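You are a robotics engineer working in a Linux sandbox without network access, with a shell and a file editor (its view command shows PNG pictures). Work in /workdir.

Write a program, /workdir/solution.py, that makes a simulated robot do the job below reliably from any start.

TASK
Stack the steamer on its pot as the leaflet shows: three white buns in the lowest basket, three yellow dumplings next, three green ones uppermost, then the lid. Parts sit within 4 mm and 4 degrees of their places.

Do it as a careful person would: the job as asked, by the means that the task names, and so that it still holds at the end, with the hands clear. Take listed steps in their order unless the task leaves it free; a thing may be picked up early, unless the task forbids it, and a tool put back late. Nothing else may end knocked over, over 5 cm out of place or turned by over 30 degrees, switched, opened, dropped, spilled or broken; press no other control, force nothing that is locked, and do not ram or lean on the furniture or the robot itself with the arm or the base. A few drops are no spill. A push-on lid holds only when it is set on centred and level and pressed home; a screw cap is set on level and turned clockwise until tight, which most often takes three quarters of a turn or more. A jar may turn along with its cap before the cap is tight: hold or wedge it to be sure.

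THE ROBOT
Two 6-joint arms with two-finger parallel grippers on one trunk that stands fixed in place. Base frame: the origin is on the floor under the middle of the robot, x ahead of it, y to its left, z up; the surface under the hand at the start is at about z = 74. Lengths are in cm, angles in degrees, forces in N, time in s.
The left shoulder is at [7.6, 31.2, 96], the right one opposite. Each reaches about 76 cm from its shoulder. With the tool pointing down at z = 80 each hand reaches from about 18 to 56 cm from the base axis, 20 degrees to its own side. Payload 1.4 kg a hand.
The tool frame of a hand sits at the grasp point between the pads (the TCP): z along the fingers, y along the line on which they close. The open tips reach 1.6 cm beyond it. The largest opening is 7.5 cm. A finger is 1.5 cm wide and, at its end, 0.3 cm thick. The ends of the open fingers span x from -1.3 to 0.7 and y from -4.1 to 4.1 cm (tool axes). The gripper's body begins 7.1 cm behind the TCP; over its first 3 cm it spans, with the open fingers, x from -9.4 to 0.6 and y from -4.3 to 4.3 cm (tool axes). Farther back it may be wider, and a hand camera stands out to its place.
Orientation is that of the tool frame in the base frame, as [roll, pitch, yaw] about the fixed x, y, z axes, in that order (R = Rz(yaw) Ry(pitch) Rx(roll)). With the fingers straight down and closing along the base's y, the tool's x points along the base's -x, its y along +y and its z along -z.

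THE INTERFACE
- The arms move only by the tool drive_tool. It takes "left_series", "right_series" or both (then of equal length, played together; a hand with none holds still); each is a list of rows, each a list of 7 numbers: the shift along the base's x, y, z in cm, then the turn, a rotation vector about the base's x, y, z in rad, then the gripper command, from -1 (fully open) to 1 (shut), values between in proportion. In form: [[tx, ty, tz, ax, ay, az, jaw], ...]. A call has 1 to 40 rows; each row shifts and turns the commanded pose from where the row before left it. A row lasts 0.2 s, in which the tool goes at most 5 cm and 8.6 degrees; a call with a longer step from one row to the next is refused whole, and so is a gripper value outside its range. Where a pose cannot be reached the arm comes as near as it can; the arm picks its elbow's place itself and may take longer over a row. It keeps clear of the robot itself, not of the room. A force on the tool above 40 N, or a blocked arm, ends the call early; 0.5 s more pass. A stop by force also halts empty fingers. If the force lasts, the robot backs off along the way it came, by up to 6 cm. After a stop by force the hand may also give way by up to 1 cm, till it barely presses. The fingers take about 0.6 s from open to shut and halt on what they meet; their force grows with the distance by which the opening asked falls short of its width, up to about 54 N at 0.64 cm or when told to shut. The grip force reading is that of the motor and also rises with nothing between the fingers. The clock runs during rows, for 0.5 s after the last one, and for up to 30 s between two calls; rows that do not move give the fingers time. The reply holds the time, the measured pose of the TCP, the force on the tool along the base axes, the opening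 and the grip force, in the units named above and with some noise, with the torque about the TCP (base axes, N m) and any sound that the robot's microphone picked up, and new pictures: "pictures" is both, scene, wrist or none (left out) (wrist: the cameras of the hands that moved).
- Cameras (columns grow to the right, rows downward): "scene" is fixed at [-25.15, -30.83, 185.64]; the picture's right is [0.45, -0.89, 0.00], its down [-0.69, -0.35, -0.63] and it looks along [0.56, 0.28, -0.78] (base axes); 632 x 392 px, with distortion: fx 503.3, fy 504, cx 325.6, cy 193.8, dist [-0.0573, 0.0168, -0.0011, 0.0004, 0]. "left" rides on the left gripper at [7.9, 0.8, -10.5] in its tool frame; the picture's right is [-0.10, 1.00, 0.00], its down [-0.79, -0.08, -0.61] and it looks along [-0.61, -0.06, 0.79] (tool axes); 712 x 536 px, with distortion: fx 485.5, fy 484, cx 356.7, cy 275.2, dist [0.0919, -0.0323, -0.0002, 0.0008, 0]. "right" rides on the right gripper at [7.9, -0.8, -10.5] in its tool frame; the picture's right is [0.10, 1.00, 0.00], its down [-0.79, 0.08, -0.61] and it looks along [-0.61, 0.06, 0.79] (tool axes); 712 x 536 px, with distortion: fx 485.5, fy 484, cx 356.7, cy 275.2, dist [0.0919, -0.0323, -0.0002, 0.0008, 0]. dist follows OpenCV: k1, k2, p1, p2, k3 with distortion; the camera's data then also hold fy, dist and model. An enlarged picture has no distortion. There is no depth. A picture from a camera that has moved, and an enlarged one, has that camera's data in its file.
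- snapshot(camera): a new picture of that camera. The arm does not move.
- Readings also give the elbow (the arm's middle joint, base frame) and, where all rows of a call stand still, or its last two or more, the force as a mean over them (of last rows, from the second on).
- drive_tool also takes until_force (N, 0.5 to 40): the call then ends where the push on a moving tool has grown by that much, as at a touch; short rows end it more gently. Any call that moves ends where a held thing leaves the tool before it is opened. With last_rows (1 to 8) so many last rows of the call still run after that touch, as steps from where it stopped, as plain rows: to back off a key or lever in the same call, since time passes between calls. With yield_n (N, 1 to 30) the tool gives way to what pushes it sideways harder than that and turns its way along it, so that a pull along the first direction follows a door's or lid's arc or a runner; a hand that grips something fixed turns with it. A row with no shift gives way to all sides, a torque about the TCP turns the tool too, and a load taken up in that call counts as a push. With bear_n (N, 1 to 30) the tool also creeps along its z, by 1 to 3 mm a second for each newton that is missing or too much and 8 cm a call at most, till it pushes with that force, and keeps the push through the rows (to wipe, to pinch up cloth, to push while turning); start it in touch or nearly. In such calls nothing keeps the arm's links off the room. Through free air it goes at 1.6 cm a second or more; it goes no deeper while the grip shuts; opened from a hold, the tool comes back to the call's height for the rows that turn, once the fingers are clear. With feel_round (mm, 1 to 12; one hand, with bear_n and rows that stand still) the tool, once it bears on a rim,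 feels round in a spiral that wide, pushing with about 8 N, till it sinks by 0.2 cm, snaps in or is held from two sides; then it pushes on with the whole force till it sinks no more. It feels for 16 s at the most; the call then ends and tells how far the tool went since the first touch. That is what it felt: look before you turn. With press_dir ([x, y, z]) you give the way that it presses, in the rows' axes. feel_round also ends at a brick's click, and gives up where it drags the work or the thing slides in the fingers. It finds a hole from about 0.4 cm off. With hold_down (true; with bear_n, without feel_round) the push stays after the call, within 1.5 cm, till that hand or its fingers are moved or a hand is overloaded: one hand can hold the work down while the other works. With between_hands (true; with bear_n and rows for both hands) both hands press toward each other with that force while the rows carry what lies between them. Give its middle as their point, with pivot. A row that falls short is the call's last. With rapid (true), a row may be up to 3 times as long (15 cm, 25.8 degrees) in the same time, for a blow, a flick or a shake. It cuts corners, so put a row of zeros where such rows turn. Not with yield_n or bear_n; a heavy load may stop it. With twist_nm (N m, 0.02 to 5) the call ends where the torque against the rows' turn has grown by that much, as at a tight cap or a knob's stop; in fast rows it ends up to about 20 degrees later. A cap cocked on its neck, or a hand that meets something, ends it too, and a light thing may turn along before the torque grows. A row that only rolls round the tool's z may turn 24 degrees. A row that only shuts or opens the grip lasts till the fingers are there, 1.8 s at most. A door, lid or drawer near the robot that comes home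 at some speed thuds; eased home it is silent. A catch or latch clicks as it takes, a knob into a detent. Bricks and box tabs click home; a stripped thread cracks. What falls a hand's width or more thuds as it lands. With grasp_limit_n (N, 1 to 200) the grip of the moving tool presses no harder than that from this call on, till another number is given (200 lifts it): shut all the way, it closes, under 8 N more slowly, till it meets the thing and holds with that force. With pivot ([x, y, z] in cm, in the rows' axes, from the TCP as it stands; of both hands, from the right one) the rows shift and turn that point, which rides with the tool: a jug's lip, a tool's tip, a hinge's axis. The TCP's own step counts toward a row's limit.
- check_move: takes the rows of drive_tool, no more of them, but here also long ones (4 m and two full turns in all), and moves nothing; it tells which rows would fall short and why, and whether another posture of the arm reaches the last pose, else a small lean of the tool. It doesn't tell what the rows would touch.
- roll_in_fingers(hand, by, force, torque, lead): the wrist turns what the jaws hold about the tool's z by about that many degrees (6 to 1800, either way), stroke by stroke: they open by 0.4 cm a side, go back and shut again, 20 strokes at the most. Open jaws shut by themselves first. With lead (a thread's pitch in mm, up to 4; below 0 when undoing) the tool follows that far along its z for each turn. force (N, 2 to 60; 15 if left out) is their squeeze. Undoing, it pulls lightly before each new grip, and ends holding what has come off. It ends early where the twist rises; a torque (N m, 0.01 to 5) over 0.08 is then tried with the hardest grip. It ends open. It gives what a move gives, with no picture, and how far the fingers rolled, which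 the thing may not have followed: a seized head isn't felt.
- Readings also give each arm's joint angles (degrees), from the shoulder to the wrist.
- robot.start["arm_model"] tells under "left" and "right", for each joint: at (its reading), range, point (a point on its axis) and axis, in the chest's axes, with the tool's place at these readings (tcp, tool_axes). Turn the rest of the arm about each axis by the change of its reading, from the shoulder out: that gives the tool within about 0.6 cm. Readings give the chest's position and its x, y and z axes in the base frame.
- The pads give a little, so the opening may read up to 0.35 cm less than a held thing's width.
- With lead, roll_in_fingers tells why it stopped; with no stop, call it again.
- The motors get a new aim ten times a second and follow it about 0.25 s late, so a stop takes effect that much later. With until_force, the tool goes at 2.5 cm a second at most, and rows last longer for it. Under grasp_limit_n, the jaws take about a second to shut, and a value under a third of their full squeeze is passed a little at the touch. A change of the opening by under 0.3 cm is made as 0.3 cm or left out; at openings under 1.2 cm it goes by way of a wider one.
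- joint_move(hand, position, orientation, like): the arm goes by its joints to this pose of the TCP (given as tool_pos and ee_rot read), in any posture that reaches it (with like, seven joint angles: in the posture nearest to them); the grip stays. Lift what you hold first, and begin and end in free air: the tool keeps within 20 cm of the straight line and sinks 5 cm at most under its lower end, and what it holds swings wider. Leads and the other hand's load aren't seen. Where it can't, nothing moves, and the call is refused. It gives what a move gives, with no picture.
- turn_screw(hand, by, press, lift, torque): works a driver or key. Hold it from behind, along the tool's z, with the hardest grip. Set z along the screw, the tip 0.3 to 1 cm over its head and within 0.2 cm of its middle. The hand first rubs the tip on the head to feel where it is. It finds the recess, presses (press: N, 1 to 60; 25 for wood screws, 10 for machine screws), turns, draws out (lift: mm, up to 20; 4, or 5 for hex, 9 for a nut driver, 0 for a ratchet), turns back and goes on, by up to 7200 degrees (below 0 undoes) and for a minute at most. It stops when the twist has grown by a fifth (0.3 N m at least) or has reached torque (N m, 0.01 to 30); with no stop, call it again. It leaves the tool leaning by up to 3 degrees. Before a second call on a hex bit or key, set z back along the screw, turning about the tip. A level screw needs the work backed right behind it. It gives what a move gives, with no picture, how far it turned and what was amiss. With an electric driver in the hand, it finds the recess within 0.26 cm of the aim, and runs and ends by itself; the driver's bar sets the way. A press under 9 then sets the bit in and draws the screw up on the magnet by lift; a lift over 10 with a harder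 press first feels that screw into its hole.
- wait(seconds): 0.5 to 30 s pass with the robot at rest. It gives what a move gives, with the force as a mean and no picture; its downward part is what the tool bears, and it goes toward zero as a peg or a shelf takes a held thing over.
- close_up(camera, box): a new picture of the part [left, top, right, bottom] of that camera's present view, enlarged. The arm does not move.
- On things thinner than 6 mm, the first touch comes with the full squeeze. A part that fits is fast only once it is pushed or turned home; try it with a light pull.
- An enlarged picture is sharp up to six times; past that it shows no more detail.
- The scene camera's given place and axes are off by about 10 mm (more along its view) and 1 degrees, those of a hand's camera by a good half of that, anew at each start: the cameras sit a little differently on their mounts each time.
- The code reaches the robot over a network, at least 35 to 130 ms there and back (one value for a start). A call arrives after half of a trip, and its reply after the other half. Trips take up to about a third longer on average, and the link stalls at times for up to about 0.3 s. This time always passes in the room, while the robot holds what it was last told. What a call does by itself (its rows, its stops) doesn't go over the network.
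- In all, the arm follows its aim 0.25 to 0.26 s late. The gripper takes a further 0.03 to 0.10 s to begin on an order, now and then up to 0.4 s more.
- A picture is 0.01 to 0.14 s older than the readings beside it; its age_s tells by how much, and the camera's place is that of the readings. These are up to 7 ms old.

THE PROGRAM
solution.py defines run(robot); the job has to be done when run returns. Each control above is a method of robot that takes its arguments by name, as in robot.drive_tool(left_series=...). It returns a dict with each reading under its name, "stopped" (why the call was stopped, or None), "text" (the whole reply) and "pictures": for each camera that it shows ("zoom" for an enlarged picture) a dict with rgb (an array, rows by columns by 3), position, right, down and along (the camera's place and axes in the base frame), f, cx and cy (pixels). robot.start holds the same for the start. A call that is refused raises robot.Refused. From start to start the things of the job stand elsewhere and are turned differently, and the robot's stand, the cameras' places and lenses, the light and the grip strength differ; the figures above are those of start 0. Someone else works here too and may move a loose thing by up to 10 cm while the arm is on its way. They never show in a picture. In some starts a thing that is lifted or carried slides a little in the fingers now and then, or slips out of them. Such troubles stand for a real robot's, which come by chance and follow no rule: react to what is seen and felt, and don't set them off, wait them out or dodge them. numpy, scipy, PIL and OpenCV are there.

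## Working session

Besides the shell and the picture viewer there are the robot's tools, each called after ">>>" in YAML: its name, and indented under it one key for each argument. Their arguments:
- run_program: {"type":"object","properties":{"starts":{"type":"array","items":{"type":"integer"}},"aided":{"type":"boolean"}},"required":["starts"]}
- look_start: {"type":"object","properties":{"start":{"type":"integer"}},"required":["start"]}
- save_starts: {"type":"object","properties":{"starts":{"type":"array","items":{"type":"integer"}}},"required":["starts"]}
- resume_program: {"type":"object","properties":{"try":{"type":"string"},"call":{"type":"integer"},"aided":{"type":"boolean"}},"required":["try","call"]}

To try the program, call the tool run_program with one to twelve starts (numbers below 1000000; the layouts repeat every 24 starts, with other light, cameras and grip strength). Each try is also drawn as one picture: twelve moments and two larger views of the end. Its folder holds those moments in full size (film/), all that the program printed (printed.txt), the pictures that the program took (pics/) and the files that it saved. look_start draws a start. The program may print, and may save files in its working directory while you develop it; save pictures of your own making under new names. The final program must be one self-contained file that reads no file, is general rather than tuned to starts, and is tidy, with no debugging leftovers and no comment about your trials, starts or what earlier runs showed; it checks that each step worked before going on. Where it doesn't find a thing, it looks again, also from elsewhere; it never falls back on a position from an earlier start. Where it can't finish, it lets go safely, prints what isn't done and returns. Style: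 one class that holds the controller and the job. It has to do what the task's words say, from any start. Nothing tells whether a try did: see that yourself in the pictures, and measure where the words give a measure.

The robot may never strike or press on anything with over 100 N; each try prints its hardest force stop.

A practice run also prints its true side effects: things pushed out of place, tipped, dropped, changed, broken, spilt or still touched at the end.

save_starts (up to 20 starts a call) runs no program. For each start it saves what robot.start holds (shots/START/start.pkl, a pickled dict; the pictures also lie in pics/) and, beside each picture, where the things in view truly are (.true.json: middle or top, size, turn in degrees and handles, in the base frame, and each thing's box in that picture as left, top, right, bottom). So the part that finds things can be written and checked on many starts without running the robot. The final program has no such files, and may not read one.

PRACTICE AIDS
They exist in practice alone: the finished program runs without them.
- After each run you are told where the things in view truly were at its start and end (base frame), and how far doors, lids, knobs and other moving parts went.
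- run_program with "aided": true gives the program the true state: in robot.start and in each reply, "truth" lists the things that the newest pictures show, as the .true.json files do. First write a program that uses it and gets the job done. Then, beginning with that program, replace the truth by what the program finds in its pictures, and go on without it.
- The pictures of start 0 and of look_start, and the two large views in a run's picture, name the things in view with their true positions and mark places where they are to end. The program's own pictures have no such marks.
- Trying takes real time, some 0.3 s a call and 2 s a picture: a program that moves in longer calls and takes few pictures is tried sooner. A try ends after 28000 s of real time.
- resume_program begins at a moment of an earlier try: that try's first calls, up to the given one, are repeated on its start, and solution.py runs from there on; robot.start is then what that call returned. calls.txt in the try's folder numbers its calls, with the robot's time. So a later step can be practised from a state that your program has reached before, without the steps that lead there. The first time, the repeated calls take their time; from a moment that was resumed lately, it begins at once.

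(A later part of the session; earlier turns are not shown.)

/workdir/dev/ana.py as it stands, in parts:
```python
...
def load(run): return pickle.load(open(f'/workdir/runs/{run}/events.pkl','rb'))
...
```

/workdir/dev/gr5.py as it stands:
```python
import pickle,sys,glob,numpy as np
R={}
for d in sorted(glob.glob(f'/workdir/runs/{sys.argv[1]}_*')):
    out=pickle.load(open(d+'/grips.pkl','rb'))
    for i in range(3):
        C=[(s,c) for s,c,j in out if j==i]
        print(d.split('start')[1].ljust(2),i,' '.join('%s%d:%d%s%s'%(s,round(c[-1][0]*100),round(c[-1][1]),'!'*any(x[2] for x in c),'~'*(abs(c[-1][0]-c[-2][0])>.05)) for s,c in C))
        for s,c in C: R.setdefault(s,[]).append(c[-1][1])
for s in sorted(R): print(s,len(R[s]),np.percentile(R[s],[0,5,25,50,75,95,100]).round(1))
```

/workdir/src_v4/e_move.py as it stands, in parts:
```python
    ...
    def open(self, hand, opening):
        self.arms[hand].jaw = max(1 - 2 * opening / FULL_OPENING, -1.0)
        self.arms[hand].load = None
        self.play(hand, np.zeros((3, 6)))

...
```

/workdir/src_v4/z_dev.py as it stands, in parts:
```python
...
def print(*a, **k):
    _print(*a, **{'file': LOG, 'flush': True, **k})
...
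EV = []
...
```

>>> run_program:
  starts: [0,2,14,22]
  aided: true

```text
start 0: the program ran to its end; ended at 952 s after 409 calls; force stops 0; side effects: st jade2 broken; picture: runs/030_start0/film.png
truly, at the start (base frame, cm): steamer pot middle [63.3, 3.9, 77.0], turned -135.0 degrees; steamer basket middle [71.9, 37.6, 76.9], turned -135.0 degrees; pork bun middle [60.1, 21.7, 76.9], turned -96.0 degrees; pork bun middle [41.0, 12.0, 76.9], turned 104.0 degrees; pork bun middle [54.2, 16.0, 76.9], turned -16.0 degrees; steamer basket middle [80.5, 16.2, 76.9], turned -124.0 degrees; shumai dumpling middle [35.1, 6.3, 76.8], turned -176.0 degrees; shumai dumpling middle [58.8, 29.0, 76.8], turned -136.0 degrees; shumai dumpling middle [48.2, 10.3, 76.8], turned 64.0 degrees; steamer basket middle [46.4, -15.9, 76.9], turned -70.0 degrees; cabbage dumpling middle [52.8, 23.3, 76.8], turned -56.0 degrees; cabbage dumpling middle [42.3, 4.7, 76.8], turned 144.0 degrees; cabbage dumpling middle [46.9, 17.6, 76.8], turned 24.0 degrees; steamer lid middle [27.6, -7.6, 76.9], turned -133.0 degrees; dumpling board middle [49.1, 15.4, 74.6], turned -136.0 degrees
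truly, at the end (base frame, cm): steamer pot middle [63.3, 3.9, 77.0], turned -135.0 degrees; steamer basket middle [71.9, 37.6, 76.9], turned -135.0 degrees; pork bun middle [41.0, 12.0, 76.9], turned 104.0 degrees; pork bun middle [54.2, 16.0, 76.9], turned -16.0 degrees; steamer basket middle [80.5, 16.2, 76.9], turned -124.0 degrees; shumai dumpling middle [35.1, 6.3, 76.8], turned -176.0 degrees; shumai dumpling middle [58.8, 29.0, 76.8], turned -136.0 degrees; shumai dumpling middle [48.2, 10.3, 76.8], turned 64.0 degrees; steamer basket middle [46.4, -15.9, 76.9], turned -70.0 degrees; cabbage dumpling middle [42.2, 4.5, 76.8], turned 148.0 degrees; steamer lid middle [27.6, -7.6, 76.9], turned -133.0 degrees; dumpling board middle [49.1, 15.4, 74.6], turned -136.0 degrees; knurled nut middle [20.5, -48.8, 74.7], turned -135.0 degrees; dough ramp middle [17.7, -62.2, 76.9], turned -135.0 degrees; steamer leaflet middle [76.0, -20.6, 87.3], turned -129.0 degrees
calls 409 clock 951.8 cpu 19

start 2: the program ran to its end; ended at 940 s after 404 calls; force stops 0; side effects: st jade1 broken; st jade2 broken; picture: runs/030_start2/film.png
truly, at the start (base frame, cm): steamer pot middle [63.3, 3.9, 77.0], turned -135.0 degrees; steamer basket middle [74.3, 38.6, 76.9], turned -136.0 degrees; pork bun middle [61.6, 23.4, 76.9], turned -96.0 degrees; pork bun middle [42.5, 13.8, 76.9], turned 104.0 degrees; pork bun middle [55.7, 17.8, 76.9], turned -16.0 degrees; steamer basket middle [80.1, 15.5, 76.9], turned -135.0 degrees; shumai dumpling middle [36.6, 8.2, 76.8], turned -176.0 degrees; shumai dumpling middle [60.3, 30.8, 76.8], turned -136.0 degrees; shumai dumpling middle [49.8, 12.1, 76.8], turned 64.0 degrees; steamer basket middle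 [47.8, -14.8, 76.9], turned -96.0 degrees; cabbage dumpling middle [54.4, 25.1, 76.8], turned -56.0 degrees; cabbage dumpling middle [43.8, 6.5, 76.8], turned 144.0 degrees; cabbage dumpling middle [48.5, 19.5, 76.8], turned 24.0 degrees; steamer lid middle [29.3, -7.3, 76.9], turned -129.0 degrees; dumpling board middle [50.6, 17.2, 74.6], turned -136.0 degrees
truly, at the end (base frame, cm): steamer pot middle [63.3, 3.9, 77.0], turned -135.0 degrees; steamer basket middle [74.3, 38.6, 76.9], turned -136.0 degrees; pork bun middle [61.6, 23.5, 76.9], turned -96.0 degrees; pork bun middle [42.5, 13.8, 76.9], turned 104.0 degrees; pork bun middle [55.7, 17.8, 76.9], turned -16.0 degrees; steamer basket middle [80.1, 15.5, 76.9], turned -135.0 degrees; shumai dumpling middle [36.6, 8.2, 76.8], turned -176.0 degrees; shumai dumpling middle [60.3, 30.8, 76.8], turned -136.0 degrees; shumai dumpling middle [49.8, 12.2, 76.8], turned 64.0 degrees; steamer basket middle [47.8, -14.8, 76.9], turned -96.0 degrees; cabbage dumpling middle [43.8, 6.7, 76.8], turned 143.0 degrees; cabbage dumpling middle [48.3, 19.3, 76.8], turned 22.0 degrees; steamer lid middle [29.3, -7.3, 76.9], turned -129.0 degrees; dumpling board middle [50.6, 17.2, 74.6], turned -136.0 degrees; steamer leaflet middle [79.0, -18.8, 87.3], turned -142.0 degrees
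calls 404 clock 940.2 cpu 21

start 14: the program ran to its end; ended at 935 s after 407 calls; force stops 0; side effects: st jade1 broken; st jade2 broken; picture: runs/030_start14/film.png
truly, at the start (base frame, cm): steamer pot middle [63.3, 3.9, 77.0], turned -135.0 degrees; steamer basket middle [72.8, 37.9, 76.9], turned -132.0 degrees; pork bun middle [60.3, 24.0, 76.9], turned -92.0 degrees; pork bun middle [42.0, 12.9, 76.9], turned 108.0 degrees; pork bun middle [54.8, 17.9, 76.9], turned -12.0 degrees; steamer basket middle [79.1, 17.2, 76.9], turned -127.0 degrees; shumai dumpling middle [36.5, 6.8, 76.8], turned -172.0 degrees; shumai dumpling middle [58.5, 31.2, 76.8], turned -132.0 degrees; shumai dumpling middle [49.4, 11.8, 76.8], turned 68.0 degrees; steamer basket middle [47.7, -14.4, 76.9], turned -88.0 degrees; cabbage dumpling middle [53.0, 25.1, 76.8], turned -52.0 degrees; cabbage dumpling middle [43.9, 5.7, 76.8], turned 148.0 degrees; cabbage dumpling middle [47.5, 19.0, 76.8], turned 28.0 degrees; steamer lid middle [30.4, -6.7, 76.9], turned -139.0 degrees; dumpling board middle [49.8, 17.0, 74.6], turned -132.0 degrees
truly, at the end (base frame, cm): steamer pot middle [63.3, 3.9, 77.0], turned -135.0 degrees; steamer basket middle [72.8, 37.9, 76.9], turned -132.0 degrees; pork bun middle [60.4, 24.0, 76.9], turned -92.0 degrees; pork bun middle [42.0, 13.0, 76.9], turned 108.0 degrees; pork bun middle [54.9, 17.9, 76.9], turned -12.0 degrees; steamer basket middle [79.1, 17.2, 76.9], turned -127.0 degrees; shumai dumpling middle [36.5, 6.9, 76.8], turned -172.0 degrees; shumai dumpling middle [58.5, 31.2, 76.8], turned -132.0 degrees; shumai dumpling middle [49.4, 11.9, 76.8], turned 68.0 degrees; steamer basket middle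 [47.7, -14.4, 76.9], turned -88.0 degrees; cabbage dumpling middle [53.0, 25.8, 76.8], turned -45.0 degrees; cabbage dumpling middle [44.1, 5.9, 76.8], turned 141.0 degrees; cabbage dumpling middle [47.7, 19.1, 76.8], turned 21.0 degrees; steamer lid middle [30.4, -6.7, 76.9], turned -139.0 degrees; dumpling board middle [49.8, 17.0, 74.6], turned -132.0 degrees; knurled nut middle [15.7, -44.0, 74.7], turned -135.0 degrees
calls 407 clock 935.2 cpu 19

start 22: the program ran to its end; ended at 876 s after 385 calls; force stops 0; side effects: st jade1 broken; st jade2 broken; picture: runs/030_start22/film.png
truly, at the start (base frame, cm): steamer pot middle [63.3, 3.9, 77.0], turned -135.0 degrees; steamer basket middle [74.3, 39.0, 76.9], turned -129.0 degrees; pork bun middle [60.2, 22.0, 76.9], turned -95.0 degrees; pork bun middle [41.3, 11.8, 76.9], turned 105.0 degrees; pork bun middle [54.4, 16.2, 76.9], turned -15.0 degrees; steamer basket middle [78.5, 19.1, 76.9], turned -135.0 degrees; shumai dumpling middle [35.5, 6.0, 76.8], turned -175.0 degrees; shumai dumpling middle [58.7, 29.3, 76.8], turned -135.0 degrees; shumai dumpling middle [48.6, 10.4, 76.8], turned 65.0 degrees; steamer basket middle [48.8, -15.3, 76.9], turned -82.0 degrees; cabbage dumpling middle [52.9, 23.5, 76.8], turned -55.0 degrees; cabbage dumpling middle [42.8, 4.6, 76.8], turned 145.0 degrees; cabbage dumpling middle [47.1, 17.7, 76.8], turned 25.0 degrees; steamer lid middle [28.5, -6.3, 76.9], turned -138.0 degrees; dumpling board middle [49.3, 15.5, 74.6], turned -135.0 degrees
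truly, at the end (base frame, cm): steamer pot middle [63.3, 3.9, 77.0], turned -135.0 degrees; steamer basket middle [74.3, 39.0, 76.9], turned -129.0 degrees; pork bun middle [61.3, 20.9, 76.9], turned -97.0 degrees; pork bun middle [42.2, 11.4, 76.9], turned 102.0 degrees; pork bun middle [55.3, 15.3, 76.9], turned -18.0 degrees; steamer basket middle [78.5, 19.1, 76.9], turned -135.0 degrees; shumai dumpling middle [36.3, 5.9, 76.8], turned -179.0 degrees; shumai dumpling middle [60.0, 28.3, 76.8], turned -137.0 degrees; shumai dumpling middle [49.4, 9.7, 76.8], turned 62.0 degrees; steamer basket middle [48.8, -15.3, 76.9], turned -82.0 degrees; cabbage dumpling middle [53.4, 23.6, 76.8], turned -47.0 degrees; cabbage dumpling middle [43.3, 4.4, 76.8], turned 136.0 degrees; cabbage dumpling middle [48.0, 17.2, 76.8], turned 23.0 degrees; steamer lid middle [28.5, -6.3, 76.9], turned -138.0 degrees; dumpling board middle [50.6, 14.4, 74.6], turned -138.0 degrees
calls 385 clock 876.1 cpu 21
```

```bash
cd /workdir/dev; python gr5.py 030 | cut -c1-330
```

```text
0  0 A345:2 B354:2 C341:3 D348:3 A337:4 B334:4 C330:5 D334:3 A341:3 B348:2 C337:3 D352:2 A339:3 B337:3 C337:4 D376:0 A343:3 B350:2 C345:2 D376:0 A343:3 B332:4 C341:3 D374:1 A332:4 B341:3 C332:4 D348:3 A332:4 B348:2 C343:3 D350:3 A345:3 B330:4 C332:4 D348:3
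0  1 B345:3 C341:3 D339:3 A345:3 B343:3 C334:4 D376:1 A352:2 B348:2 C345:2 D370:1 A345:3 B332:4 C341:3 D383:1 A365:2 B352:2 C348:3 D341:4 A348:2 B326:5 C352:3 D374:1 A330:4 B356:3 C352:2 D356:2 A352:2 B354:2 C350:3 D383:0 A348:2 B352:2 C350:2 D381:0 A297:6
0  2 C341:3 D374:0 A350:2 B343:3 C341:3 D365:2 A341:3 B326:5 C343:3 D339:4 A343:2 B350:2 C339:3 D345:2 A323:5 B341:3 C348:3 D352:2 A348:3 B352:2 C334:4 D367:2 A328:4 B352:2 C328:5 D378:1 A345:3 B352:2 C332:4 D337:4 A323:5 B350:2 C332:4 D356:2 A352:2 B348:2
14 0 A338:3 B345:3 C330:4 D355:2 A350:3 B355:2 C327:5 D365:1 A350:2 B355:2 C330:4 D338:3 A345:2 B342:3 C340:3 D355:2 A333:4 B335:4 C335:4 D377:1 A345:3 B350:3 C333:4 D375:1 A335:4 B350:2 C340:4 D355:2 A340:3 B355:2 C352:2 D375:1 A350:3 B365:1 C335:3 D367:1
14 1 B345:3 C327:4 D352:2 A340:3 B325:5 C330:4 D373:1 A340:2 B323:5 C348:2 D335:3 A325:5 B323:5 C340:4 D345:2 A325:5 B350:2 C338:3 D370:0 A327:5 B327:5 C335:3 D367:1 A362:2 B325:5 C342:3 D385:0 A350:2 B345:3 C330:4 D283:6~ A295:3 B317:2 C288:4 D300:2 A315:1
14 2 C342:3 D345:3 A342:2 B340:3 C338:3 D335:3 A350:2 B325:4 C320:6 D350:2 A330:5 B365:1 C335:4 D367:1 A283:6 B325:2 C305:3 D302:4 A310:3 B323:2 C270:7 D312:1 A300:2 B295:2 C298:3 D320:1 A295:3 B310:2 C290:3 D320:2 A283:4 B298:2 C275:6 D320:1 A295:3 B310:2
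2  0 A339:3 B344:3 C329:5 D335:4 A342:3 B339:4 C337:3 D371:1 A365:2 B337:4 C330:5 D374:1 A335:4 B336:3 C344:3 D349:2 A337:4 B354:3 C342:4 D337:3 A337:4 B353:3 C349:3 D354:2 A350:2 B346:3 C351:2 D356:2 A351:2 B340:3 C347:3 D351:2 A340:3 B339:3 C346:3 D360:2
2  1 B329:4 C337:4 D370:0 A332:4 B365:2 C336:4 D370:0 A354:2 B326:5 C326:5 D377:0 A344:2 B350:3 C333:4 D358:2 A344:3 B350:2 C339:3 D379:1 A328:4 B328:5 C283:7 D328:1 A312:2 B295:4 C297:4 D337:1 A305:3 B328:1 C307:3 D302:3 A309:2 B323:1 C295:4 D304:3 A294:4
2  2 C350:2 D356:2 A329:4 B356:2 C337:3 D343:3 A333:4 B368:2 C346:3 D377:1 A353:2 B349:2 C339:4 D379:0 A311:5 B337:2 C326:3 D326:3 A351:1 B286:6 C287:5 D329:1 A323:1 B311:2 C287:6 D339:0 A280:6 B307:2 C302:3 D308:2 A321:1 B298:3 C297:3 D328:2 A305:2 B288:4
22 0 A339:3 B353:2 C328:4 D353:2 A342:3 B347:3 C330:5 D361:2 A347:3 B353:2 C328:5 D378:1 A339:3 B344:3 C342:3 D356:2 A350:2 B339:4 C336:3 D370:1 A344:2 B336:4 C342:3 D336:3 A342:3 B347:2 C339:3 D347:2 A342:3 B347:2 C344:3 D367:1 A342:3 B350:2 C347:2 D367:1
22 1 B344:3 C322:5 D375:1 A333:4 B367:1 C344:2 D358:1 A344:3 B350:2 C339:3 D370:1 A330:4 B356:2 C322:6 D372:1 A367:2 B353:2 C347:3 D370:1 A347:3 B344:3 C319:6 D353:2 A339:3 B302:5 C319:3 D274:6 A311:2 B280:5 C283:4 D291:3 A314:1 B300:2 C274:6 D300:2 A314:1
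22 2 C347:2 D350:2 A344:3 B350:1 C339:3 D347:2 A353:2 B339:4 C336:3 D370:1 A344:3 B350:2 C339:3 D344:2 A342:4 B347:2 C336:3 D347:2 A361:2 B339:3 C339:4 D280:4~ A308:3 B322:2 C286:5 D328:1 A277:6 B266:5
A 106 [1.  1.4 2.4 2.8 3.6 5.3 6. ]
B 106 [0.8 1.4 2.2 2.6 3.5 4.8 5.7]
C 106 [1.8 2.4 2.9 3.3 4.2 5.6 6.8]
D 106 [0.1 0.4 0.9 1.6 2.5 3.7 5.9]
```

```bash
cd /workdir/dev; cat ana.py | head -30; cat > gr6.py <<'E'
from ana import *
run=sys.argv[1]; start,EV=load(run); T={e[1]:e[3] for e in EV if e[0]=='truth'}; F={e[1]:e for e in EV if e[0]=='feel'}
lo,hi=int(sys.argv[2]),int(sys.argv[3]); last=None
for n in range(lo,hi):
    if n in F:
        g=[t for t in T.get(n,[]) if t[0] in('green','dumpling board')]
        s=' | '.join('%s %.1f %.1f %.1f y%.0f t%.0f'%(t[0][:2],*t[1:]) for t in g)
        f=F[n][3]
        print(n,'%.1f'%F[n][2],' '.join('%s %.2f/%4.1f [%.0f %.0f %.0f]'%(h[0],*f[h]) for h in f if f[h][0]<7.3), s if s!=last else ''); last=s
E
grep -n "settle " ../runs/030_start22/dev.log | cut -c1-150;  grep -n "settle " ../runs/030_start14/dev.log | cut -c1-150
```

```text
import sys,pickle,glob,numpy as np
from numpy.linalg import norm
np.set_printoptions(precision=2,suppress=True,linewidth=200)
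IDEAL=np.array([(63.3,3.9)])+3.65*np.array([(np.cos(a),np.sin(a)) for a in np.radians([-45,75,195])])
def load(run): return pickle.load(open(f'/workdir/runs/{run}/events.pkl','rb'))
def final(run):
    start,EV=load(run); out=[]
    last={}
    for e in EV:
        if e[0]=='truth':
            for k in ('bun','shumai','green','basket','lid'):
                ts=[t for t in e[3] if t[0]==k and norm(np.array(t[1:3])-(63.3,3.9))<7]
                for t in ts:
                    if k in('basket','lid'): last[k,round((t[3]-82.1)/5)]=t
                    elif abs(t[3]-{'bun':82.1,'shumai':87,'green':92}[k])<.6: last[k,norm(IDEAL-t[1:3],axis=1).argmin()]=t
    s=''
    for L,k in enumerate(('bun','shumai','green')):
        b=last.get(('basket',L))
        if not b: continue
        o=np.array(b[1:3])-(63.3,3.9); s+=' B%.2f'%norm(o)
        for i in range(3):
            t=last.get((k,i))
            if t:
                d=np.array(t[1:3])-IDEAL[i]; s+=' %s(%+.2f,%+.2f)%s%s'%(k[0],*d,'!' if max(norm(d),norm(d-o))>.35 else ' ','T%d'%t[5] if t[5]>3 else '')
            else: s+=' -'
    print(run[9:].ljust(3),s)
if __name__=='__main__':
    for d in sorted(glob.glob(f'/workdir/runs/{sys.argv[1]}_*')): final(d.split('/')[-1])
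18:   settle 47 True 2 [ 0.45 -0.33 -0.19 -0.18 -0.06  0.32] -> [-0.13 -0.01 -0.49  0.73  1.48  0.68]
21:   settle 52 True 1 [-0.51  0.04 -1.08  0.66  1.92  0.01] -> [-0.01 -0.01  0.03  0.23  0.43  0.11]
24:   settle 170 True 1 [ 1.26 -0.42  0.23 -0.28 -0.71 -0.23] -> [ 0.   -0.15  0.05 -0.09  1.4  -0.02]
27:   settle 175 True 1 [-0.35  0.15 -0.87  0.44  1.84  0.23] -> [-0.01 -0.   -0.12  0.17  0.76  0.16]
30:   settle 292 True 1 [-0.58 -0.02 -0.07 -0.01 -0.1   0.94] -> [-0.06 -0.12  0.09  0.12 -1.07  0.26]
33:   settle 298 True 2 [-0.41 -0.31 -1.31 -1.13  1.73  0.24] -> [-0.03  0.11 -0.07  0.3   0.56  0.54]
18:   settle 45 True 0 [ 0.22 -0.14 -0.02  0.1  -0.08 -0.16] -> [ 0.22 -0.14 -0.02  0.1  -0.08 -0.16]
21:   settle 50 True 1 [-0.34  0.17 -1.02  0.59  1.82  0.23] -> [ 0.07 -0.06  0.12  0.24  0.45  0.1 ]
24:   settle 167 True 1 [-0.23  0.35  0.11  0.45  0.17  0.68] -> [-0.12  0.05  0.08 -0.41  0.05  0.26]
27:   settle 172 True 1 [-0.31  0.23 -0.97  0.66  1.57  0.21] -> [-0.11 -0.04 -0.04  0.29  0.72 -0.01]
30:   settle 288 True 0 [-0.03 -0.13  0.27 -0.28  0.05 -0.54] -> [-0.03 -0.13  0.27 -0.28  0.05 -0.54]
33:   settle 296 True 1 [-0.27  0.39 -1.08  1.48  1.42  0.29] -> [-0.08 -0.06 -0.12  0.6   0.43  0.02]
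```

```bash
cd /workdir/dev; python gr6.py 030_start22 176 280 | cut -c1-170 | awk 'NF>7 || NR%6==0' | head -70
```

```text
176 380.9 l 5.99/ 0.0 [-8 -1 2] gr 53.4 23.6 76.8 y-47 t0 | gr 43.4 4.0 76.8 y142 t0 | gr 48.1 17.0 76.8 y22 t0 | du 50.6 14.4 74.6 y-138 t0
177 386.4 l 3.44/ 2.6 [-8 -1 1] gr 53.4 23.6 76.8 y-47 t0 | gr 43.4 4.0 76.8 y142 t0 | gr 48.0 17.1 76.8 y22 t0 | du 50.6 14.4 74.6 y-138 t0
178 387.2 l 3.44/ 2.8 [-7 -1 3] 
179 389.0 l 6.36/ 0.1 [-1 -0 -0] 
180 394.7 l 3.22/ 4.5 [-1 -1 1] gr 53.4 23.6 76.8 y-47 t0 | gr 43.4 4.0 76.8 y142 t0 | gr 48.0 17.1 76.8 y23 t0 | du 50.6 14.4 74.6 y-138 t0
181 395.5 l 3.22/ 5.3 [0 -0 0] 
182 396.8 l 5.32/ 0.1 [-1 -0 0] 
183 402.0 l 3.75/ 1.0 [-0 -0 -0] 
184 402.7 l 3.75/ 0.6 [-0 -0 -0] 
185 404.1 l 4.45/ 0.1 [0 -1 -1] 
186 408.0 l 3.33/ 4.4 [-0 -0 1] 
187 408.8 l 3.33/ 3.6 [-1 0 -0] 
188 410.2 l 6.33/ 0.1 [-1 0 -0] 
189 416.1 l 3.67/ 0.7 [0 -0 -1] 
190 416.9 l 3.67/ 1.3 [0 0 -1] 
191 418.2 l 6.27/ 0.1 [-0 -2 0] 
192 424.0 l 3.44/ 2.7 [-0 -0 0] 
193 424.7 l 3.44/ 2.5 [-0 -1 -0] 
194 426.1 l 5.24/ 0.1 [-1 1 1] 
195 431.0 l 3.58/ 1.7 [-0 0 -0] 
196 431.8 l 3.58/ 1.4 [0 1 -0] 
197 433.1 l 4.48/ 0.1 [0 -0 -0] 
198 436.9 l 3.44/ 2.7 [-0 0 0] 
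199 437.6 l 3.44/ 2.6 [-0 -1 -0] 
200 439.0 l 6.36/ 0.1 [0 0 -0] 
201 444.7 l 3.50/ 2.3 [0 -1 1] 
202 445.5 l 3.50/ 2.5 [0 -0 -0] 
203 446.8 l 6.10/ 0.1 [0 0 -1] 
204 452.4 l 3.39/ 3.4 [0 -1 -1] 
205 453.1 l 3.39/ 3.4 [-1 -1 -0] 
206 454.5 l 5.18/ 0.1 [0 1 -0] 
207 459.6 l 3.70/ 1.3 [-0 1 -0] 
208 460.4 l 3.70/ 1.0 [-1 1 -0] 
209 461.7 l 4.42/ 0.1 [0 1 1] 
210 465.4 l 3.30/ 4.3 [1 -0 0] 
211 466.2 l 3.30/ 4.2 [0 0 0] 
212 467.6 l 6.10/ 0.1 [0 -0 0] 
213 473.1 l 3.56/ 2.3 [0 -0 0] 
214 473.8 l 3.56/ 2.5 [-0 -0 1] 
215 475.2 l 6.05/ 0.1 [-0 0 0] 
216 480.7 l 3.22/ 5.5 [-1 -1 -0] 
217 481.5 l 3.22/ 5.5 [1 0 -0] 
218 482.8 l 5.32/ 0.1 [-0 -0 -0] 
219 488.0 l 3.72/ 0.5 [-1 0 -0] 
220 488.7 l 3.72/ 1.0 [-0 0 -0] 
221 489.9 l 4.62/ 0.1 [0 1 -0] 
222 493.8 l 3.67/ 1.0 [-0 1 -1] 
223 494.6 l 3.67/ 1.6 [-0 -0 0] 
224 495.9 l 6.36/ 0.1 [0 0 -0] 
225 501.7 l 3.53/ 2.5 [0 -0 -0] 
226 502.4 l 3.53/ 2.4 [0 -1 0] 
227 503.8 l 6.33/ 0.0 [-0 1 -0] 
228 509.5 l 3.47/ 2.4 [0 0 -0] 
229 510.3 l 3.47/ 3.0 [-0 -0 0] 
230 511.8 l 5.18/ 0.0 [0 1 -0] 
231 516.8 l 3.70/ 1.0 [1 0 -1] 
232 517.5 l 3.70/ 1.4 [0 0 0] 
233 518.9 l 4.51/ 0.0 [2 0 0] 
234 522.6 l 3.47/ 3.0 [3 -1 0] 
235 523.4 l 3.47/ 2.8 [2 1 0] 
236 524.7 l 6.16/ 0.2 [-0 1 -0] 
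237 530.2 l 3.44/ 2.8 [0 -0 0] 
238 531.0 l 3.44/ 2.9 [1 0 0] 
239 532.3 l 6.33/ 0.0 [-0 0 0] 
240 538.1 l 3.19/ 6.1 [0 0 -1] 
241 538.8 l 3.19/ 5.6 [-0 -0 0] 
242 540.2 l 5.18/ 0.0 [-1 1 -1] 
243 545.1 l 3.53/ 2.4 [0 0 0] 
244 545.9 l 3.53/ 2.0 [0 0 -0] 
245 547.2 l 4.73/ 0.1 [1 -1 0] 
```

```bash
cd /workdir/dev; python gr6.py 030_start22 44 178 | cut -c1-190 | awk 'NF>9' | head -50; sed -n 15,26p ../runs/030_start22/dev.log | cut -c1-200
```

```text
44 85.4 l 6.30/ 0.0 [1 -0 3] gr 52.9 23.5 76.8 y-55 t0 | gr 42.8 4.6 76.8 y145 t0 | gr 47.1 17.7 76.8 y25 t0 | du 49.3 15.5 74.6 y-135 t0
54 100.8 l 3.39/ 3.6 [-4 2 3] gr 52.9 23.4 76.8 y-55 t0 | gr 42.8 4.6 76.8 y145 t0 | gr 47.1 17.6 76.8 y25 t0 | du 49.3 15.5 74.6 y-135 t0
57 108.4 l 3.53/ 2.3 [-4 1 4] gr 52.9 23.5 76.8 y-55 t0 | gr 42.8 4.6 76.8 y145 t0 | gr 47.1 17.6 76.8 y25 t0 | du 49.3 15.5 74.6 y-135 t0
60 116.3 l 3.28/ 4.2 [-2 1 3] gr 52.9 23.4 76.8 y-55 t0 | gr 42.8 4.6 76.8 y145 t0 | gr 47.1 17.6 76.8 y25 t0 | du 49.3 15.5 74.6 y-135 t0
75 152.3 l 3.61/ 0.7 [-2 2 3] gr 52.9 23.3 76.8 y-55 t0 | gr 42.8 4.6 76.8 y145 t0 | gr 47.1 17.6 76.8 y25 t0 | du 49.3 15.5 74.6 y-135 t0
95 196.9 l 6.13/ 0.0 [-2 1 2] gr 53.0 23.2 76.8 y-55 t0 | gr 42.9 4.5 76.8 y145 t0 | gr 47.2 17.6 76.8 y25 t0 | du 49.4 15.4 74.6 y-135 t0
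96 202.4 l 3.42/ 2.9 [-2 1 1] gr 52.9 23.4 76.8 y-54 t0 | gr 42.9 4.5 76.8 y145 t0 | gr 47.2 17.6 76.8 y25 t0 | du 49.4 15.4 74.6 y-135 t0
98 204.5 l 5.40/ 0.0 [-2 0 2] gr 53.0 23.4 76.8 y-54 t0 | gr 42.9 4.5 76.8 y145 t0 | gr 47.3 17.6 76.8 y25 t0 | du 49.5 15.3 74.6 y-135 t0
99 209.5 l 3.56/ 2.2 [-1 1 2] gr 52.9 23.4 76.8 y-54 t0 | gr 42.9 4.5 76.8 y145 t0 | gr 47.3 17.6 76.8 y25 t0 | du 49.5 15.3 74.6 y-135 t0
101 211.6 l 4.45/ 0.0 [0 -0 2] gr 53.0 23.4 76.8 y-54 t0 | gr 42.9 4.5 76.8 y145 t0 | gr 47.3 17.6 76.8 y25 t0 | du 49.5 15.3 74.6 y-135 t0
102 215.3 l 3.50/ 2.0 [-0 -0 2] gr 52.9 23.4 76.8 y-54 t0 | gr 42.9 4.5 76.8 y145 t0 | gr 47.3 17.6 76.8 y25 t0 | du 49.5 15.3 74.6 y-135 t0
104 217.4 l 6.10/ 0.1 [-0 0 1] gr 53.1 23.3 76.8 y-55 t0 | gr 43.0 4.4 76.8 y144 t0 | gr 47.4 17.5 76.8 y24 t0 | du 49.7 15.2 74.6 y-136 t0
105 223.0 l 3.39/ 3.0 [-1 0 2] gr 53.0 23.4 76.8 y-54 t0 | gr 43.0 4.4 76.8 y144 t0 | gr 47.4 17.5 76.8 y24 t0 | du 49.7 15.2 74.6 y-136 t0
106 223.7 l 3.39/ 4.0 [0 0 2] gr 53.0 23.4 76.8 y-54 t0 | gr 43.0 4.4 76.8 y144 t0 | gr 47.4 17.4 76.8 y24 t0 | du 49.7 15.2 74.6 y-136 t0
107 225.1 l 6.38/ 0.1 [-0 1 2] gr 53.0 23.4 76.8 y-54 t0 | gr 43.0 4.4 76.8 y144 t0 | gr 47.4 17.4 76.8 y24 t0 | du 49.7 15.1 74.6 y-136 t0
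110 232.9 l 5.15/ 0.1 [-1 0 1] gr 53.1 23.3 76.8 y-54 t0 | gr 43.0 4.3 76.8 y144 t0 | gr 47.5 17.4 76.8 y24 t0 | du 49.8 15.0 74.6 y-136 t0
111 237.8 l 3.70/ 1.5 [0 0 1] gr 53.0 23.4 76.8 y-54 t0 | gr 43.0 4.3 76.8 y144 t0 | gr 47.5 17.4 76.8 y24 t0 | du 49.8 15.0 74.6 y-136 t0
113 239.9 l 4.40/ 0.1 [-1 1 3] gr 53.0 23.5 76.8 y-54 t0 | gr 43.0 4.3 76.8 y144 t0 | gr 47.5 17.4 76.8 y24 t0 | du 49.8 15.0 74.6 y-136 t0
114 243.7 l 3.44/ 2.5 [-1 -0 2] gr 53.0 23.4 76.8 y-54 t0 | gr 43.0 4.3 76.8 y144 t0 | gr 47.5 17.4 76.8 y24 t0 | du 49.8 15.0 74.6 y-136 t0
116 245.8 l 6.05/ 0.1 [-1 -1 1] gr 53.0 23.4 76.8 y-54 t0 | gr 43.1 4.3 76.8 y144 t0 | gr 47.6 17.3 76.8 y24 t0 | du 49.9 15.0 74.6 y-136 t0
119 253.4 l 6.16/ 0.1 [0 -0 2] gr 53.1 23.3 76.8 y-54 t0 | gr 43.1 4.3 76.8 y143 t0 | gr 47.7 17.3 76.8 y24 t0 | du 50.0 14.9 74.6 y-137 t0
120 259.0 l 3.42/ 3.2 [-1 0 2] gr 53.1 23.4 76.8 y-54 t0 | gr 43.1 4.3 76.8 y143 t0 | gr 47.7 17.3 76.8 y24 t0 | du 50.0 14.9 74.6 y-137 t0
122 261.1 l 5.32/ 0.0 [-2 1 2] gr 53.1 23.4 76.8 y-54 t0 | gr 43.1 4.2 76.8 y143 t0 | gr 47.7 17.3 76.8 y23 t0 | du 50.0 14.9 74.6 y-137 t0
128 273.9 l 6.22/ 0.0 [-0 -1 2] gr 53.2 23.3 76.8 y-54 t0 | gr 43.2 4.2 76.8 y143 t0 | gr 47.8 17.2 76.8 y23 t0 | du 50.1 14.8 74.6 y-137 t0
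129 279.7 l 3.47/ 2.1 [-1 -0 2] gr 53.1 23.5 76.8 y-53 t0 | gr 43.2 4.2 76.8 y143 t0 | gr 47.8 17.2 76.8 y23 t0 | du 50.1 14.8 74.6 y-137 t0
131 281.8 l 6.38/ 0.1 [0 0 2] gr 53.2 23.4 76.8 y-54 t0 | gr 43.2 4.2 76.8 y143 t0 | gr 47.8 17.2 76.8 y23 t0 | du 50.2 14.7 74.6 y-137 t0
132 287.7 l 3.39/ 3.2 [-2 1 2] gr 53.1 23.5 76.8 y-53 t0 | gr 43.2 4.2 76.8 y143 t0 | gr 47.8 17.2 76.8 y23 t0 | du 50.2 14.7 74.6 y-137 t0
134 289.8 l 5.29/ 0.0 [-0 1 2] gr 53.2 23.4 76.8 y-54 t0 | gr 43.3 4.1 76.8 y142 t0 | gr 47.9 17.2 76.8 y23 t0 | du 50.3 14.7 74.6 y-137 t0
135 294.8 l 3.47/ 2.4 [0 -0 2] gr 53.2 23.5 76.8 y-53 t1 | gr 43.3 4.1 76.8 y142 t0 | gr 47.9 17.2 76.8 y23 t0 | du 50.3 14.7 74.6 y-137 t0
137 296.9 l 4.65/ 0.1 [-2 2 2] gr 53.2 23.4 76.8 y-53 t0 | gr 43.3 4.1 76.8 y142 t0 | gr 47.9 17.2 76.8 y23 t0 | du 50.3 14.7 74.6 y-137 t0
138 300.8 l 3.42/ 3.3 [1 0 2] gr 53.1 23.4 76.8 y-53 t0 | gr 43.3 4.1 76.8 y142 t0 | gr 47.9 17.2 76.8 y23 t0 | du 50.3 14.7 74.6 y-137 t0
140 302.9 l 6.22/ 0.0 [1 1 2] gr 53.3 23.4 76.8 y-54 t0 | gr 43.3 4.1 76.8 y142 t0 | gr 48.0 17.1 76.8 y23 t0 | du 50.4 14.6 74.6 y-138 t0
141 308.7 l 3.47/ 2.4 [-2 1 2] gr 53.2 23.5 76.8 y-54 t0 | gr 43.3 4.1 76.8 y142 t0 | gr 48.0 17.1 76.8 y23 t0 | du 50.4 14.6 74.6 y-138 t0
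143 310.8 l 6.27/ 0.1 [0 1 2] gr 53.2 23.4 76.8 y-54 t0 | gr 43.3 4.1 76.8 y142 t0 | gr 48.0 17.1 76.8 y23 t0 | du 50.5 14.5 74.6 y-138 t0
144 316.7 l 3.44/ 3.1 [-0 1 2] gr 53.2 23.4 76.8 y-54 t0 | gr 43.3 4.1 76.8 y142 t0 | gr 48.0 17.1 76.8 y23 t0 | du 50.4 14.5 74.6 y-138 t0
146 318.8 l 5.43/ 0.1 [-1 1 2] gr 53.2 23.4 76.8 y-54 t0 | gr 43.3 4.1 76.8 y142 t0 | gr 48.0 17.1 76.8 y23 t0 | du 50.5 14.5 74.6 y-138 t0
147 324.1 l 3.67/ 1.2 [-2 1 1] gr 53.2 23.4 76.8 y-53 t0 | gr 43.3 4.1 76.8 y142 t0 | gr 48.0 17.1 76.8 y23 t0 | du 50.5 14.5 74.6 y-138 t0
149 326.2 l 4.37/ 0.1 [-2 1 3] gr 53.2 23.4 76.8 y-53 t0 | gr 43.4 4.1 76.8 y142 t0 | gr 48.0 17.1 76.8 y23 t0 | du 50.5 14.5 74.6 y-138 t0
150 329.8 l 3.42/ 3.1 [1 -2 1] gr 53.2 23.5 76.8 y-53 t1 | gr 43.4 4.1 76.8 y142 t0 | gr 48.0 17.1 76.8 y23 t0 | du 50.5 14.5 74.6 y-138 t0
152 331.9 l 6.22/ 0.0 [0 -1 2] gr 53.2 23.5 76.8 y-53 t0 | gr 43.4 4.0 76.8 y142 t0 | gr 48.1 17.1 76.8 y23 t0 | du 50.5 14.5 74.6 y-138 t0
155 339.7 l 6.19/ 0.0 [1 0 2] gr 53.2 23.5 76.8 y-53 t0 | gr 43.4 4.0 76.8 y142 t0 | gr 48.1 17.1 76.8 y23 t0 | du 50.6 14.5 74.6 y-138 t0
156 345.3 l 3.47/ 2.5 [-0 0 2] gr 53.2 23.5 76.8 y-53 t1 | gr 43.4 4.0 76.8 y142 t0 | gr 48.1 17.1 76.8 y23 t0 | du 50.6 14.5 74.6 y-138 t0
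158 347.4 l 5.15/ 0.2 [1 -0 2] gr 53.3 23.4 76.8 y-53 t0 | gr 43.4 4.0 76.8 y142 t0 | gr 48.1 17.0 76.8 y22 t0 | du 50.6 14.4 74.6 y-138 t0
159 352.3 l 3.67/ 0.7 [-0 0 2] gr 53.4 23.6 76.8 y-47 t1 | gr 43.4 4.0 76.8 y142 t0 | gr 48.1 17.0 76.8 y22 t0 | du 50.6 14.4 74.6 y-138 t0
161 354.4 l 6.27/ 0.0 [-1 1 2] gr 53.4 23.6 76.8 y-47 t0 | gr 43.4 4.0 76.8 y142 t0 | gr 48.1 17.0 76.8 y22 t0 | du 50.6 14.4 74.6 y-138 t0
177 386.4 l 3.44/ 2.6 [-8 -1 1] gr 53.4 23.6 76.8 y-47 t0 | gr 43.4 4.0 76.8 y142 t0 | gr 48.0 17.1 76.8 y22 t0 | du 50.6 14.4 74.6 y-138 t0
handles 44.2
   route l 0 0 0 ends [9.9 2.1] least 2.1
   look 45 l t85 6 | bu 0.67/2 e[0.18 0.11 0.01] tl0/0 | gr 0.95/0 e[ 0.15 -0.01 -0.03] tl0/0 | bu 0.87/6 e[ 0.23  0.03 -0.01] tl0/0 | sh 0.88/2 e[ 0.24 -0.02 -0.02] tl0/0
   settle 47 True 2 [ 0.45 -0.33 -0.19 -0.18 -0.06  0.32] -> [-0.13 -0.01 -0.49  0.73  1.48  0.68]
   look 50 l t92 4 | gr 0.95/0 e[ 0.14 -0.01 -0.03] tl0/0 | bu 0.90/4 e[ 0.22  0.02 -0.02] tl0/0 | sh 0.88/1 e[ 0.23 -0.02 -0.02] tl0/0
   settleH 51 True 1 [ 0.26 -0.22  0.    0.   -0.34 -0.01] -> [-0.1  -0.08  0.    0.29  0.63 -0.  ]
   settle 52 True 1 [-0.51  0.04 -1.08  0.66  1.92  0.01] -> [-0.01 -0.01  0.03  0.23  0.43  0.11]
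   route l 4 0 7 ends [2.7 2. ] least 2.0
   look 169 l t371 8 | sh 0.44/3 e[-0.01  0.22 -0.01] tl0/0 | sh 0.75/5 e[-0.01  0.22 -0.01] tl0/0 | bu 0.44/22 e[-0.06  0.49  0.03] tl0/0 | bu 1.00/4 e[-0.06  0.49  0.03] tl0/0 | gr 0.50/6 e[ 0.09  0
   settle 170 True 1 [ 1.26 -0.42  0.23 -0.28 -0.71 -0.23] -> [ 0.   -0.15  0.05 -0.09  1.4  -0.02]
   look 173 l t376 6 | gr 0.97/0 e[ 0.09  0.3  -0.03] tl0/0 | sh 0.90/0 e[-0.    0.23  0.  ] tl0/0 | bu 0.88/0 e[ 0.23  0.64 -0.01] tl0/0
   settleH 174 True 1 [ 0.45 -0.05  0.    0.31 -0.58  0.03] -> [0.02 0.11 0.   0.33 0.68 0.22]
```

```bash
cd /workdir/dev; cat > gr7.py <<'E'
import pickle,sys,glob,numpy as np
for S in 'ABCD':
  print(S)
  for d in sorted(glob.glob(f'/workdir/runs/{sys.argv[1]}_*')):
    out=pickle.load(open(d+'/grips.pkl','rb')); l=''
    for i in range(3):
        for s,c,j in out:
            if j==i:
                if s==S: l+=' %d>%d:%.1f%s'%(c[0][0]*100,c[1][0]*100,c[1][3]-c[0][3],'*'*(c[-1][0]<3.12))
                if c[-1][0]<3.12: break
    print(' ',l)
E
python gr7.py 030
```

```text
A
   451>345:3.9 438>337:3.8 444>341:3.9 440>339:3.9 438>343:3.8 438>343:3.8 453>332:3.6 438>332:3.9 440>345:3.8 449>345:3.8 426>352:3.7 449>345:3.8 462>365:3.8 440>348:3.8 462>330:3.8 455>352:3.9 442>348:3.9 440>297:3.8* 453>350:3.9 444>341:3.9 449>343:3.8 463>323:4.0 451>348:3.8 438>328:3.9 440>345:3.8 436>323:3.9 455>352:3.8
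   440>338:3.7 455>350:3.8 455>350:3.7 447>345:3.8 434>333:3.8 438>342:3.8 455>335:3.7 445>340:3.8 445>350:3.7 442>340:3.8 442>340:4.0 434>325:4.1 465>325:3.9 430>327:3.7 458>362:4.0 455>350:3.7 445>342:4.0 475>350:3.8 430>330:3.8 438>280:4.3*
   440>339:3.7 444>342:3.8 430>365:3.6 463>335:3.8 440>337:3.8 468>337:4.0 454>350:3.8 447>351:3.6 433>340:3.7 470>332:4.0 428>354:3.6 447>344:3.8 448>344:3.8 470>328:4.0 465>329:4.0 442>333:3.8 447>353:3.7 440>311:3.8*
   470>339:4.1 442>342:4.0 451>347:3.8 440>339:3.8 445>350:3.7 440>344:3.8 434>342:3.6 465>342:3.9 437>342:3.6 445>333:3.9 448>344:3.8 442>330:3.7 462>367:3.9 451>347:3.7 473>339:4.0 448>344:3.7 428>353:3.7 448>344:4.0 445>342:3.7 468>361:3.9
B
   616>354:5.8 605>334:5.6 631>348:5.9 618>337:5.8 605>350:5.6 614>332:5.8 642>341:5.9 603>348:5.6 605>330:5.7 627>345:5.9 596>343:5.6 603>348:5.6 625>332:5.8 636>352:5.8 616>326:5.8 601>356:5.7 623>354:5.8 638>352:5.9 629>343:5.8 642>326:6.1 605>350:5.7 625>341:5.9 638>352:5.8 627>352:5.9 636>352:5.8 634>350:5.8 601>348:5.6
   628>345:5.8 640>355:5.7 610>355:5.6 625>342:5.8 612>335:5.5 605>350:5.6 605>350:5.6 640>355:5.8 610>365:5.6 628>345:5.8 620>325:5.8 640>323:5.9 605>323:5.8 635>350:5.8 608>327:5.6 603>325:5.6 630>345:5.8 622>340:5.8 610>325:5.7 640>365:6.0
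   629>344:5.8 610>339:5.9 616>336:5.8 615>336:5.8 608>354:5.6 608>353:5.5 601>346:5.6 612>340:5.7 620>339:5.8 620>329:5.8 612>365:5.8 615>326:5.8 603>350:5.5 605>350:5.6 617>328:5.7 638>356:5.7 613>368:5.6 603>349:5.6
   608>353:5.5 602>347:5.6 638>353:5.8 627>344:5.7 610>339:5.6 605>336:5.5 622>347:5.8 622>347:5.8 622>350:5.7 599>344:5.5 633>367:5.9 636>350:5.7 610>356:5.5 636>353:5.8 616>344:5.5 610>302:5.7* 636>350:6.2 622>339:5.8 605>350:5.5 633>347:5.8 641>339:6.0
C
   625>341:5.8 605>330:5.8 616>337:5.8 616>337:5.8 629>345:5.8 614>341:5.8 612>332:5.6 598>343:5.7 631>332:6.1 625>341:5.8 614>334:5.8 627>345:5.8 614>341:5.8 603>348:5.6 605>352:5.6 627>352:5.8 634>350:5.8 634>350:5.9 596>341:5.7 625>341:6.2 596>343:5.6 638>341:6.0 620>348:5.8 614>334:5.8 603>328:5.7 612>332:5.9 609>332:5.9
   635>330:6.0 635>327:5.8 635>330:6.0 622>340:5.7 615>335:5.8 640>333:5.7 620>340:5.8 635>352:6.2 635>335:6.0 605>327:5.5 605>330:5.8 633>348:5.8 622>340:5.9 610>338:5.8 617>335:5.8 625>342:5.8 635>330:5.7 625>342:5.8 620>338:5.7 635>320:5.8 615>335:5.8
   636>329:6.0 619>337:5.8 627>330:5.9 626>344:5.8 624>342:5.8 633>349:5.8 606>351:5.5 601>347:5.6 619>346:5.6 619>337:5.8 616>336:5.8 626>326:5.7 610>335:5.8 620>339:5.8 608>283:6.1* 634>350:5.8 615>337:5.8 629>346:5.8 619>339:5.8
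   605>328:5.8 638>330:5.7 602>328:5.8 613>342:5.5 638>336:5.7 616>342:5.6 638>339:5.9 627>344:5.9 619>347:5.6 636>322:5.7 627>344:5.8 610>339:5.6 605>322:5.5 633>347:5.7 633>319:5.8 630>347:5.8 619>339:5.7 619>336:5.8 619>339:5.8 619>336:5.7 619>339:5.8
D
   513>348:5.0 539>334:5.2 517>352:5.0 526>376:5.1 526>376:5.2 550>374:5.4 541>348:5.2 515>350:5.0 513>348:5.0 541>339:5.2 535>376:5.2 526>370:5.2 509>383:5.0 517>341:5.1 532>374:5.2 541>356:5.0 509>383:5.0 508>381:5.0 532>374:5.2 521>365:5.1 532>339:5.0 539>345:5.2 517>352:5.0 524>367:5.2 508>378:5.0 513>337:5.1 521>356:5.1
   520>355:5.0 508>365:5.0 540>338:5.2 550>355:5.2 525>377:5.2 522>375:5.0 520>355:4.9 522>375:5.2 515>367:5.2 547>352:5.2 530>373:5.1 538>335:5.2 540>345:5.2 528>370:5.2 545>367:5.4 533>385:5.2 520>290:5.5* 533>345:5.1 538>335:5.2 520>350:5.0 525>367:5.2
   539>335:5.2 518>371:5.1 511>374:5.0 514>349:4.9 542>337:5.2 509>354:5.0 512>356:5.0 517>351:5.0 517>358:5.1 528>370:5.2 517>370:4.9 536>377:5.2 524>358:5.0 539>379:5.2 519>356:4.9 517>343:4.9 526>377:5.2 539>379:5.1
   538>353:5.1 540>361:5.1 538>378:5.1 540>356:5.0 515>370:4.9 532>336:5.1 529>347:5.0 543>367:5.3 515>367:4.9 532>375:5.2 524>358:4.9 518>370:5.1 532>372:5.2 518>370:5.0 518>353:4.9 515>350:4.9 518>347:5.0 526>370:5.1 538>344:5.1 546>347:5.2 529>291:5.8*
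```

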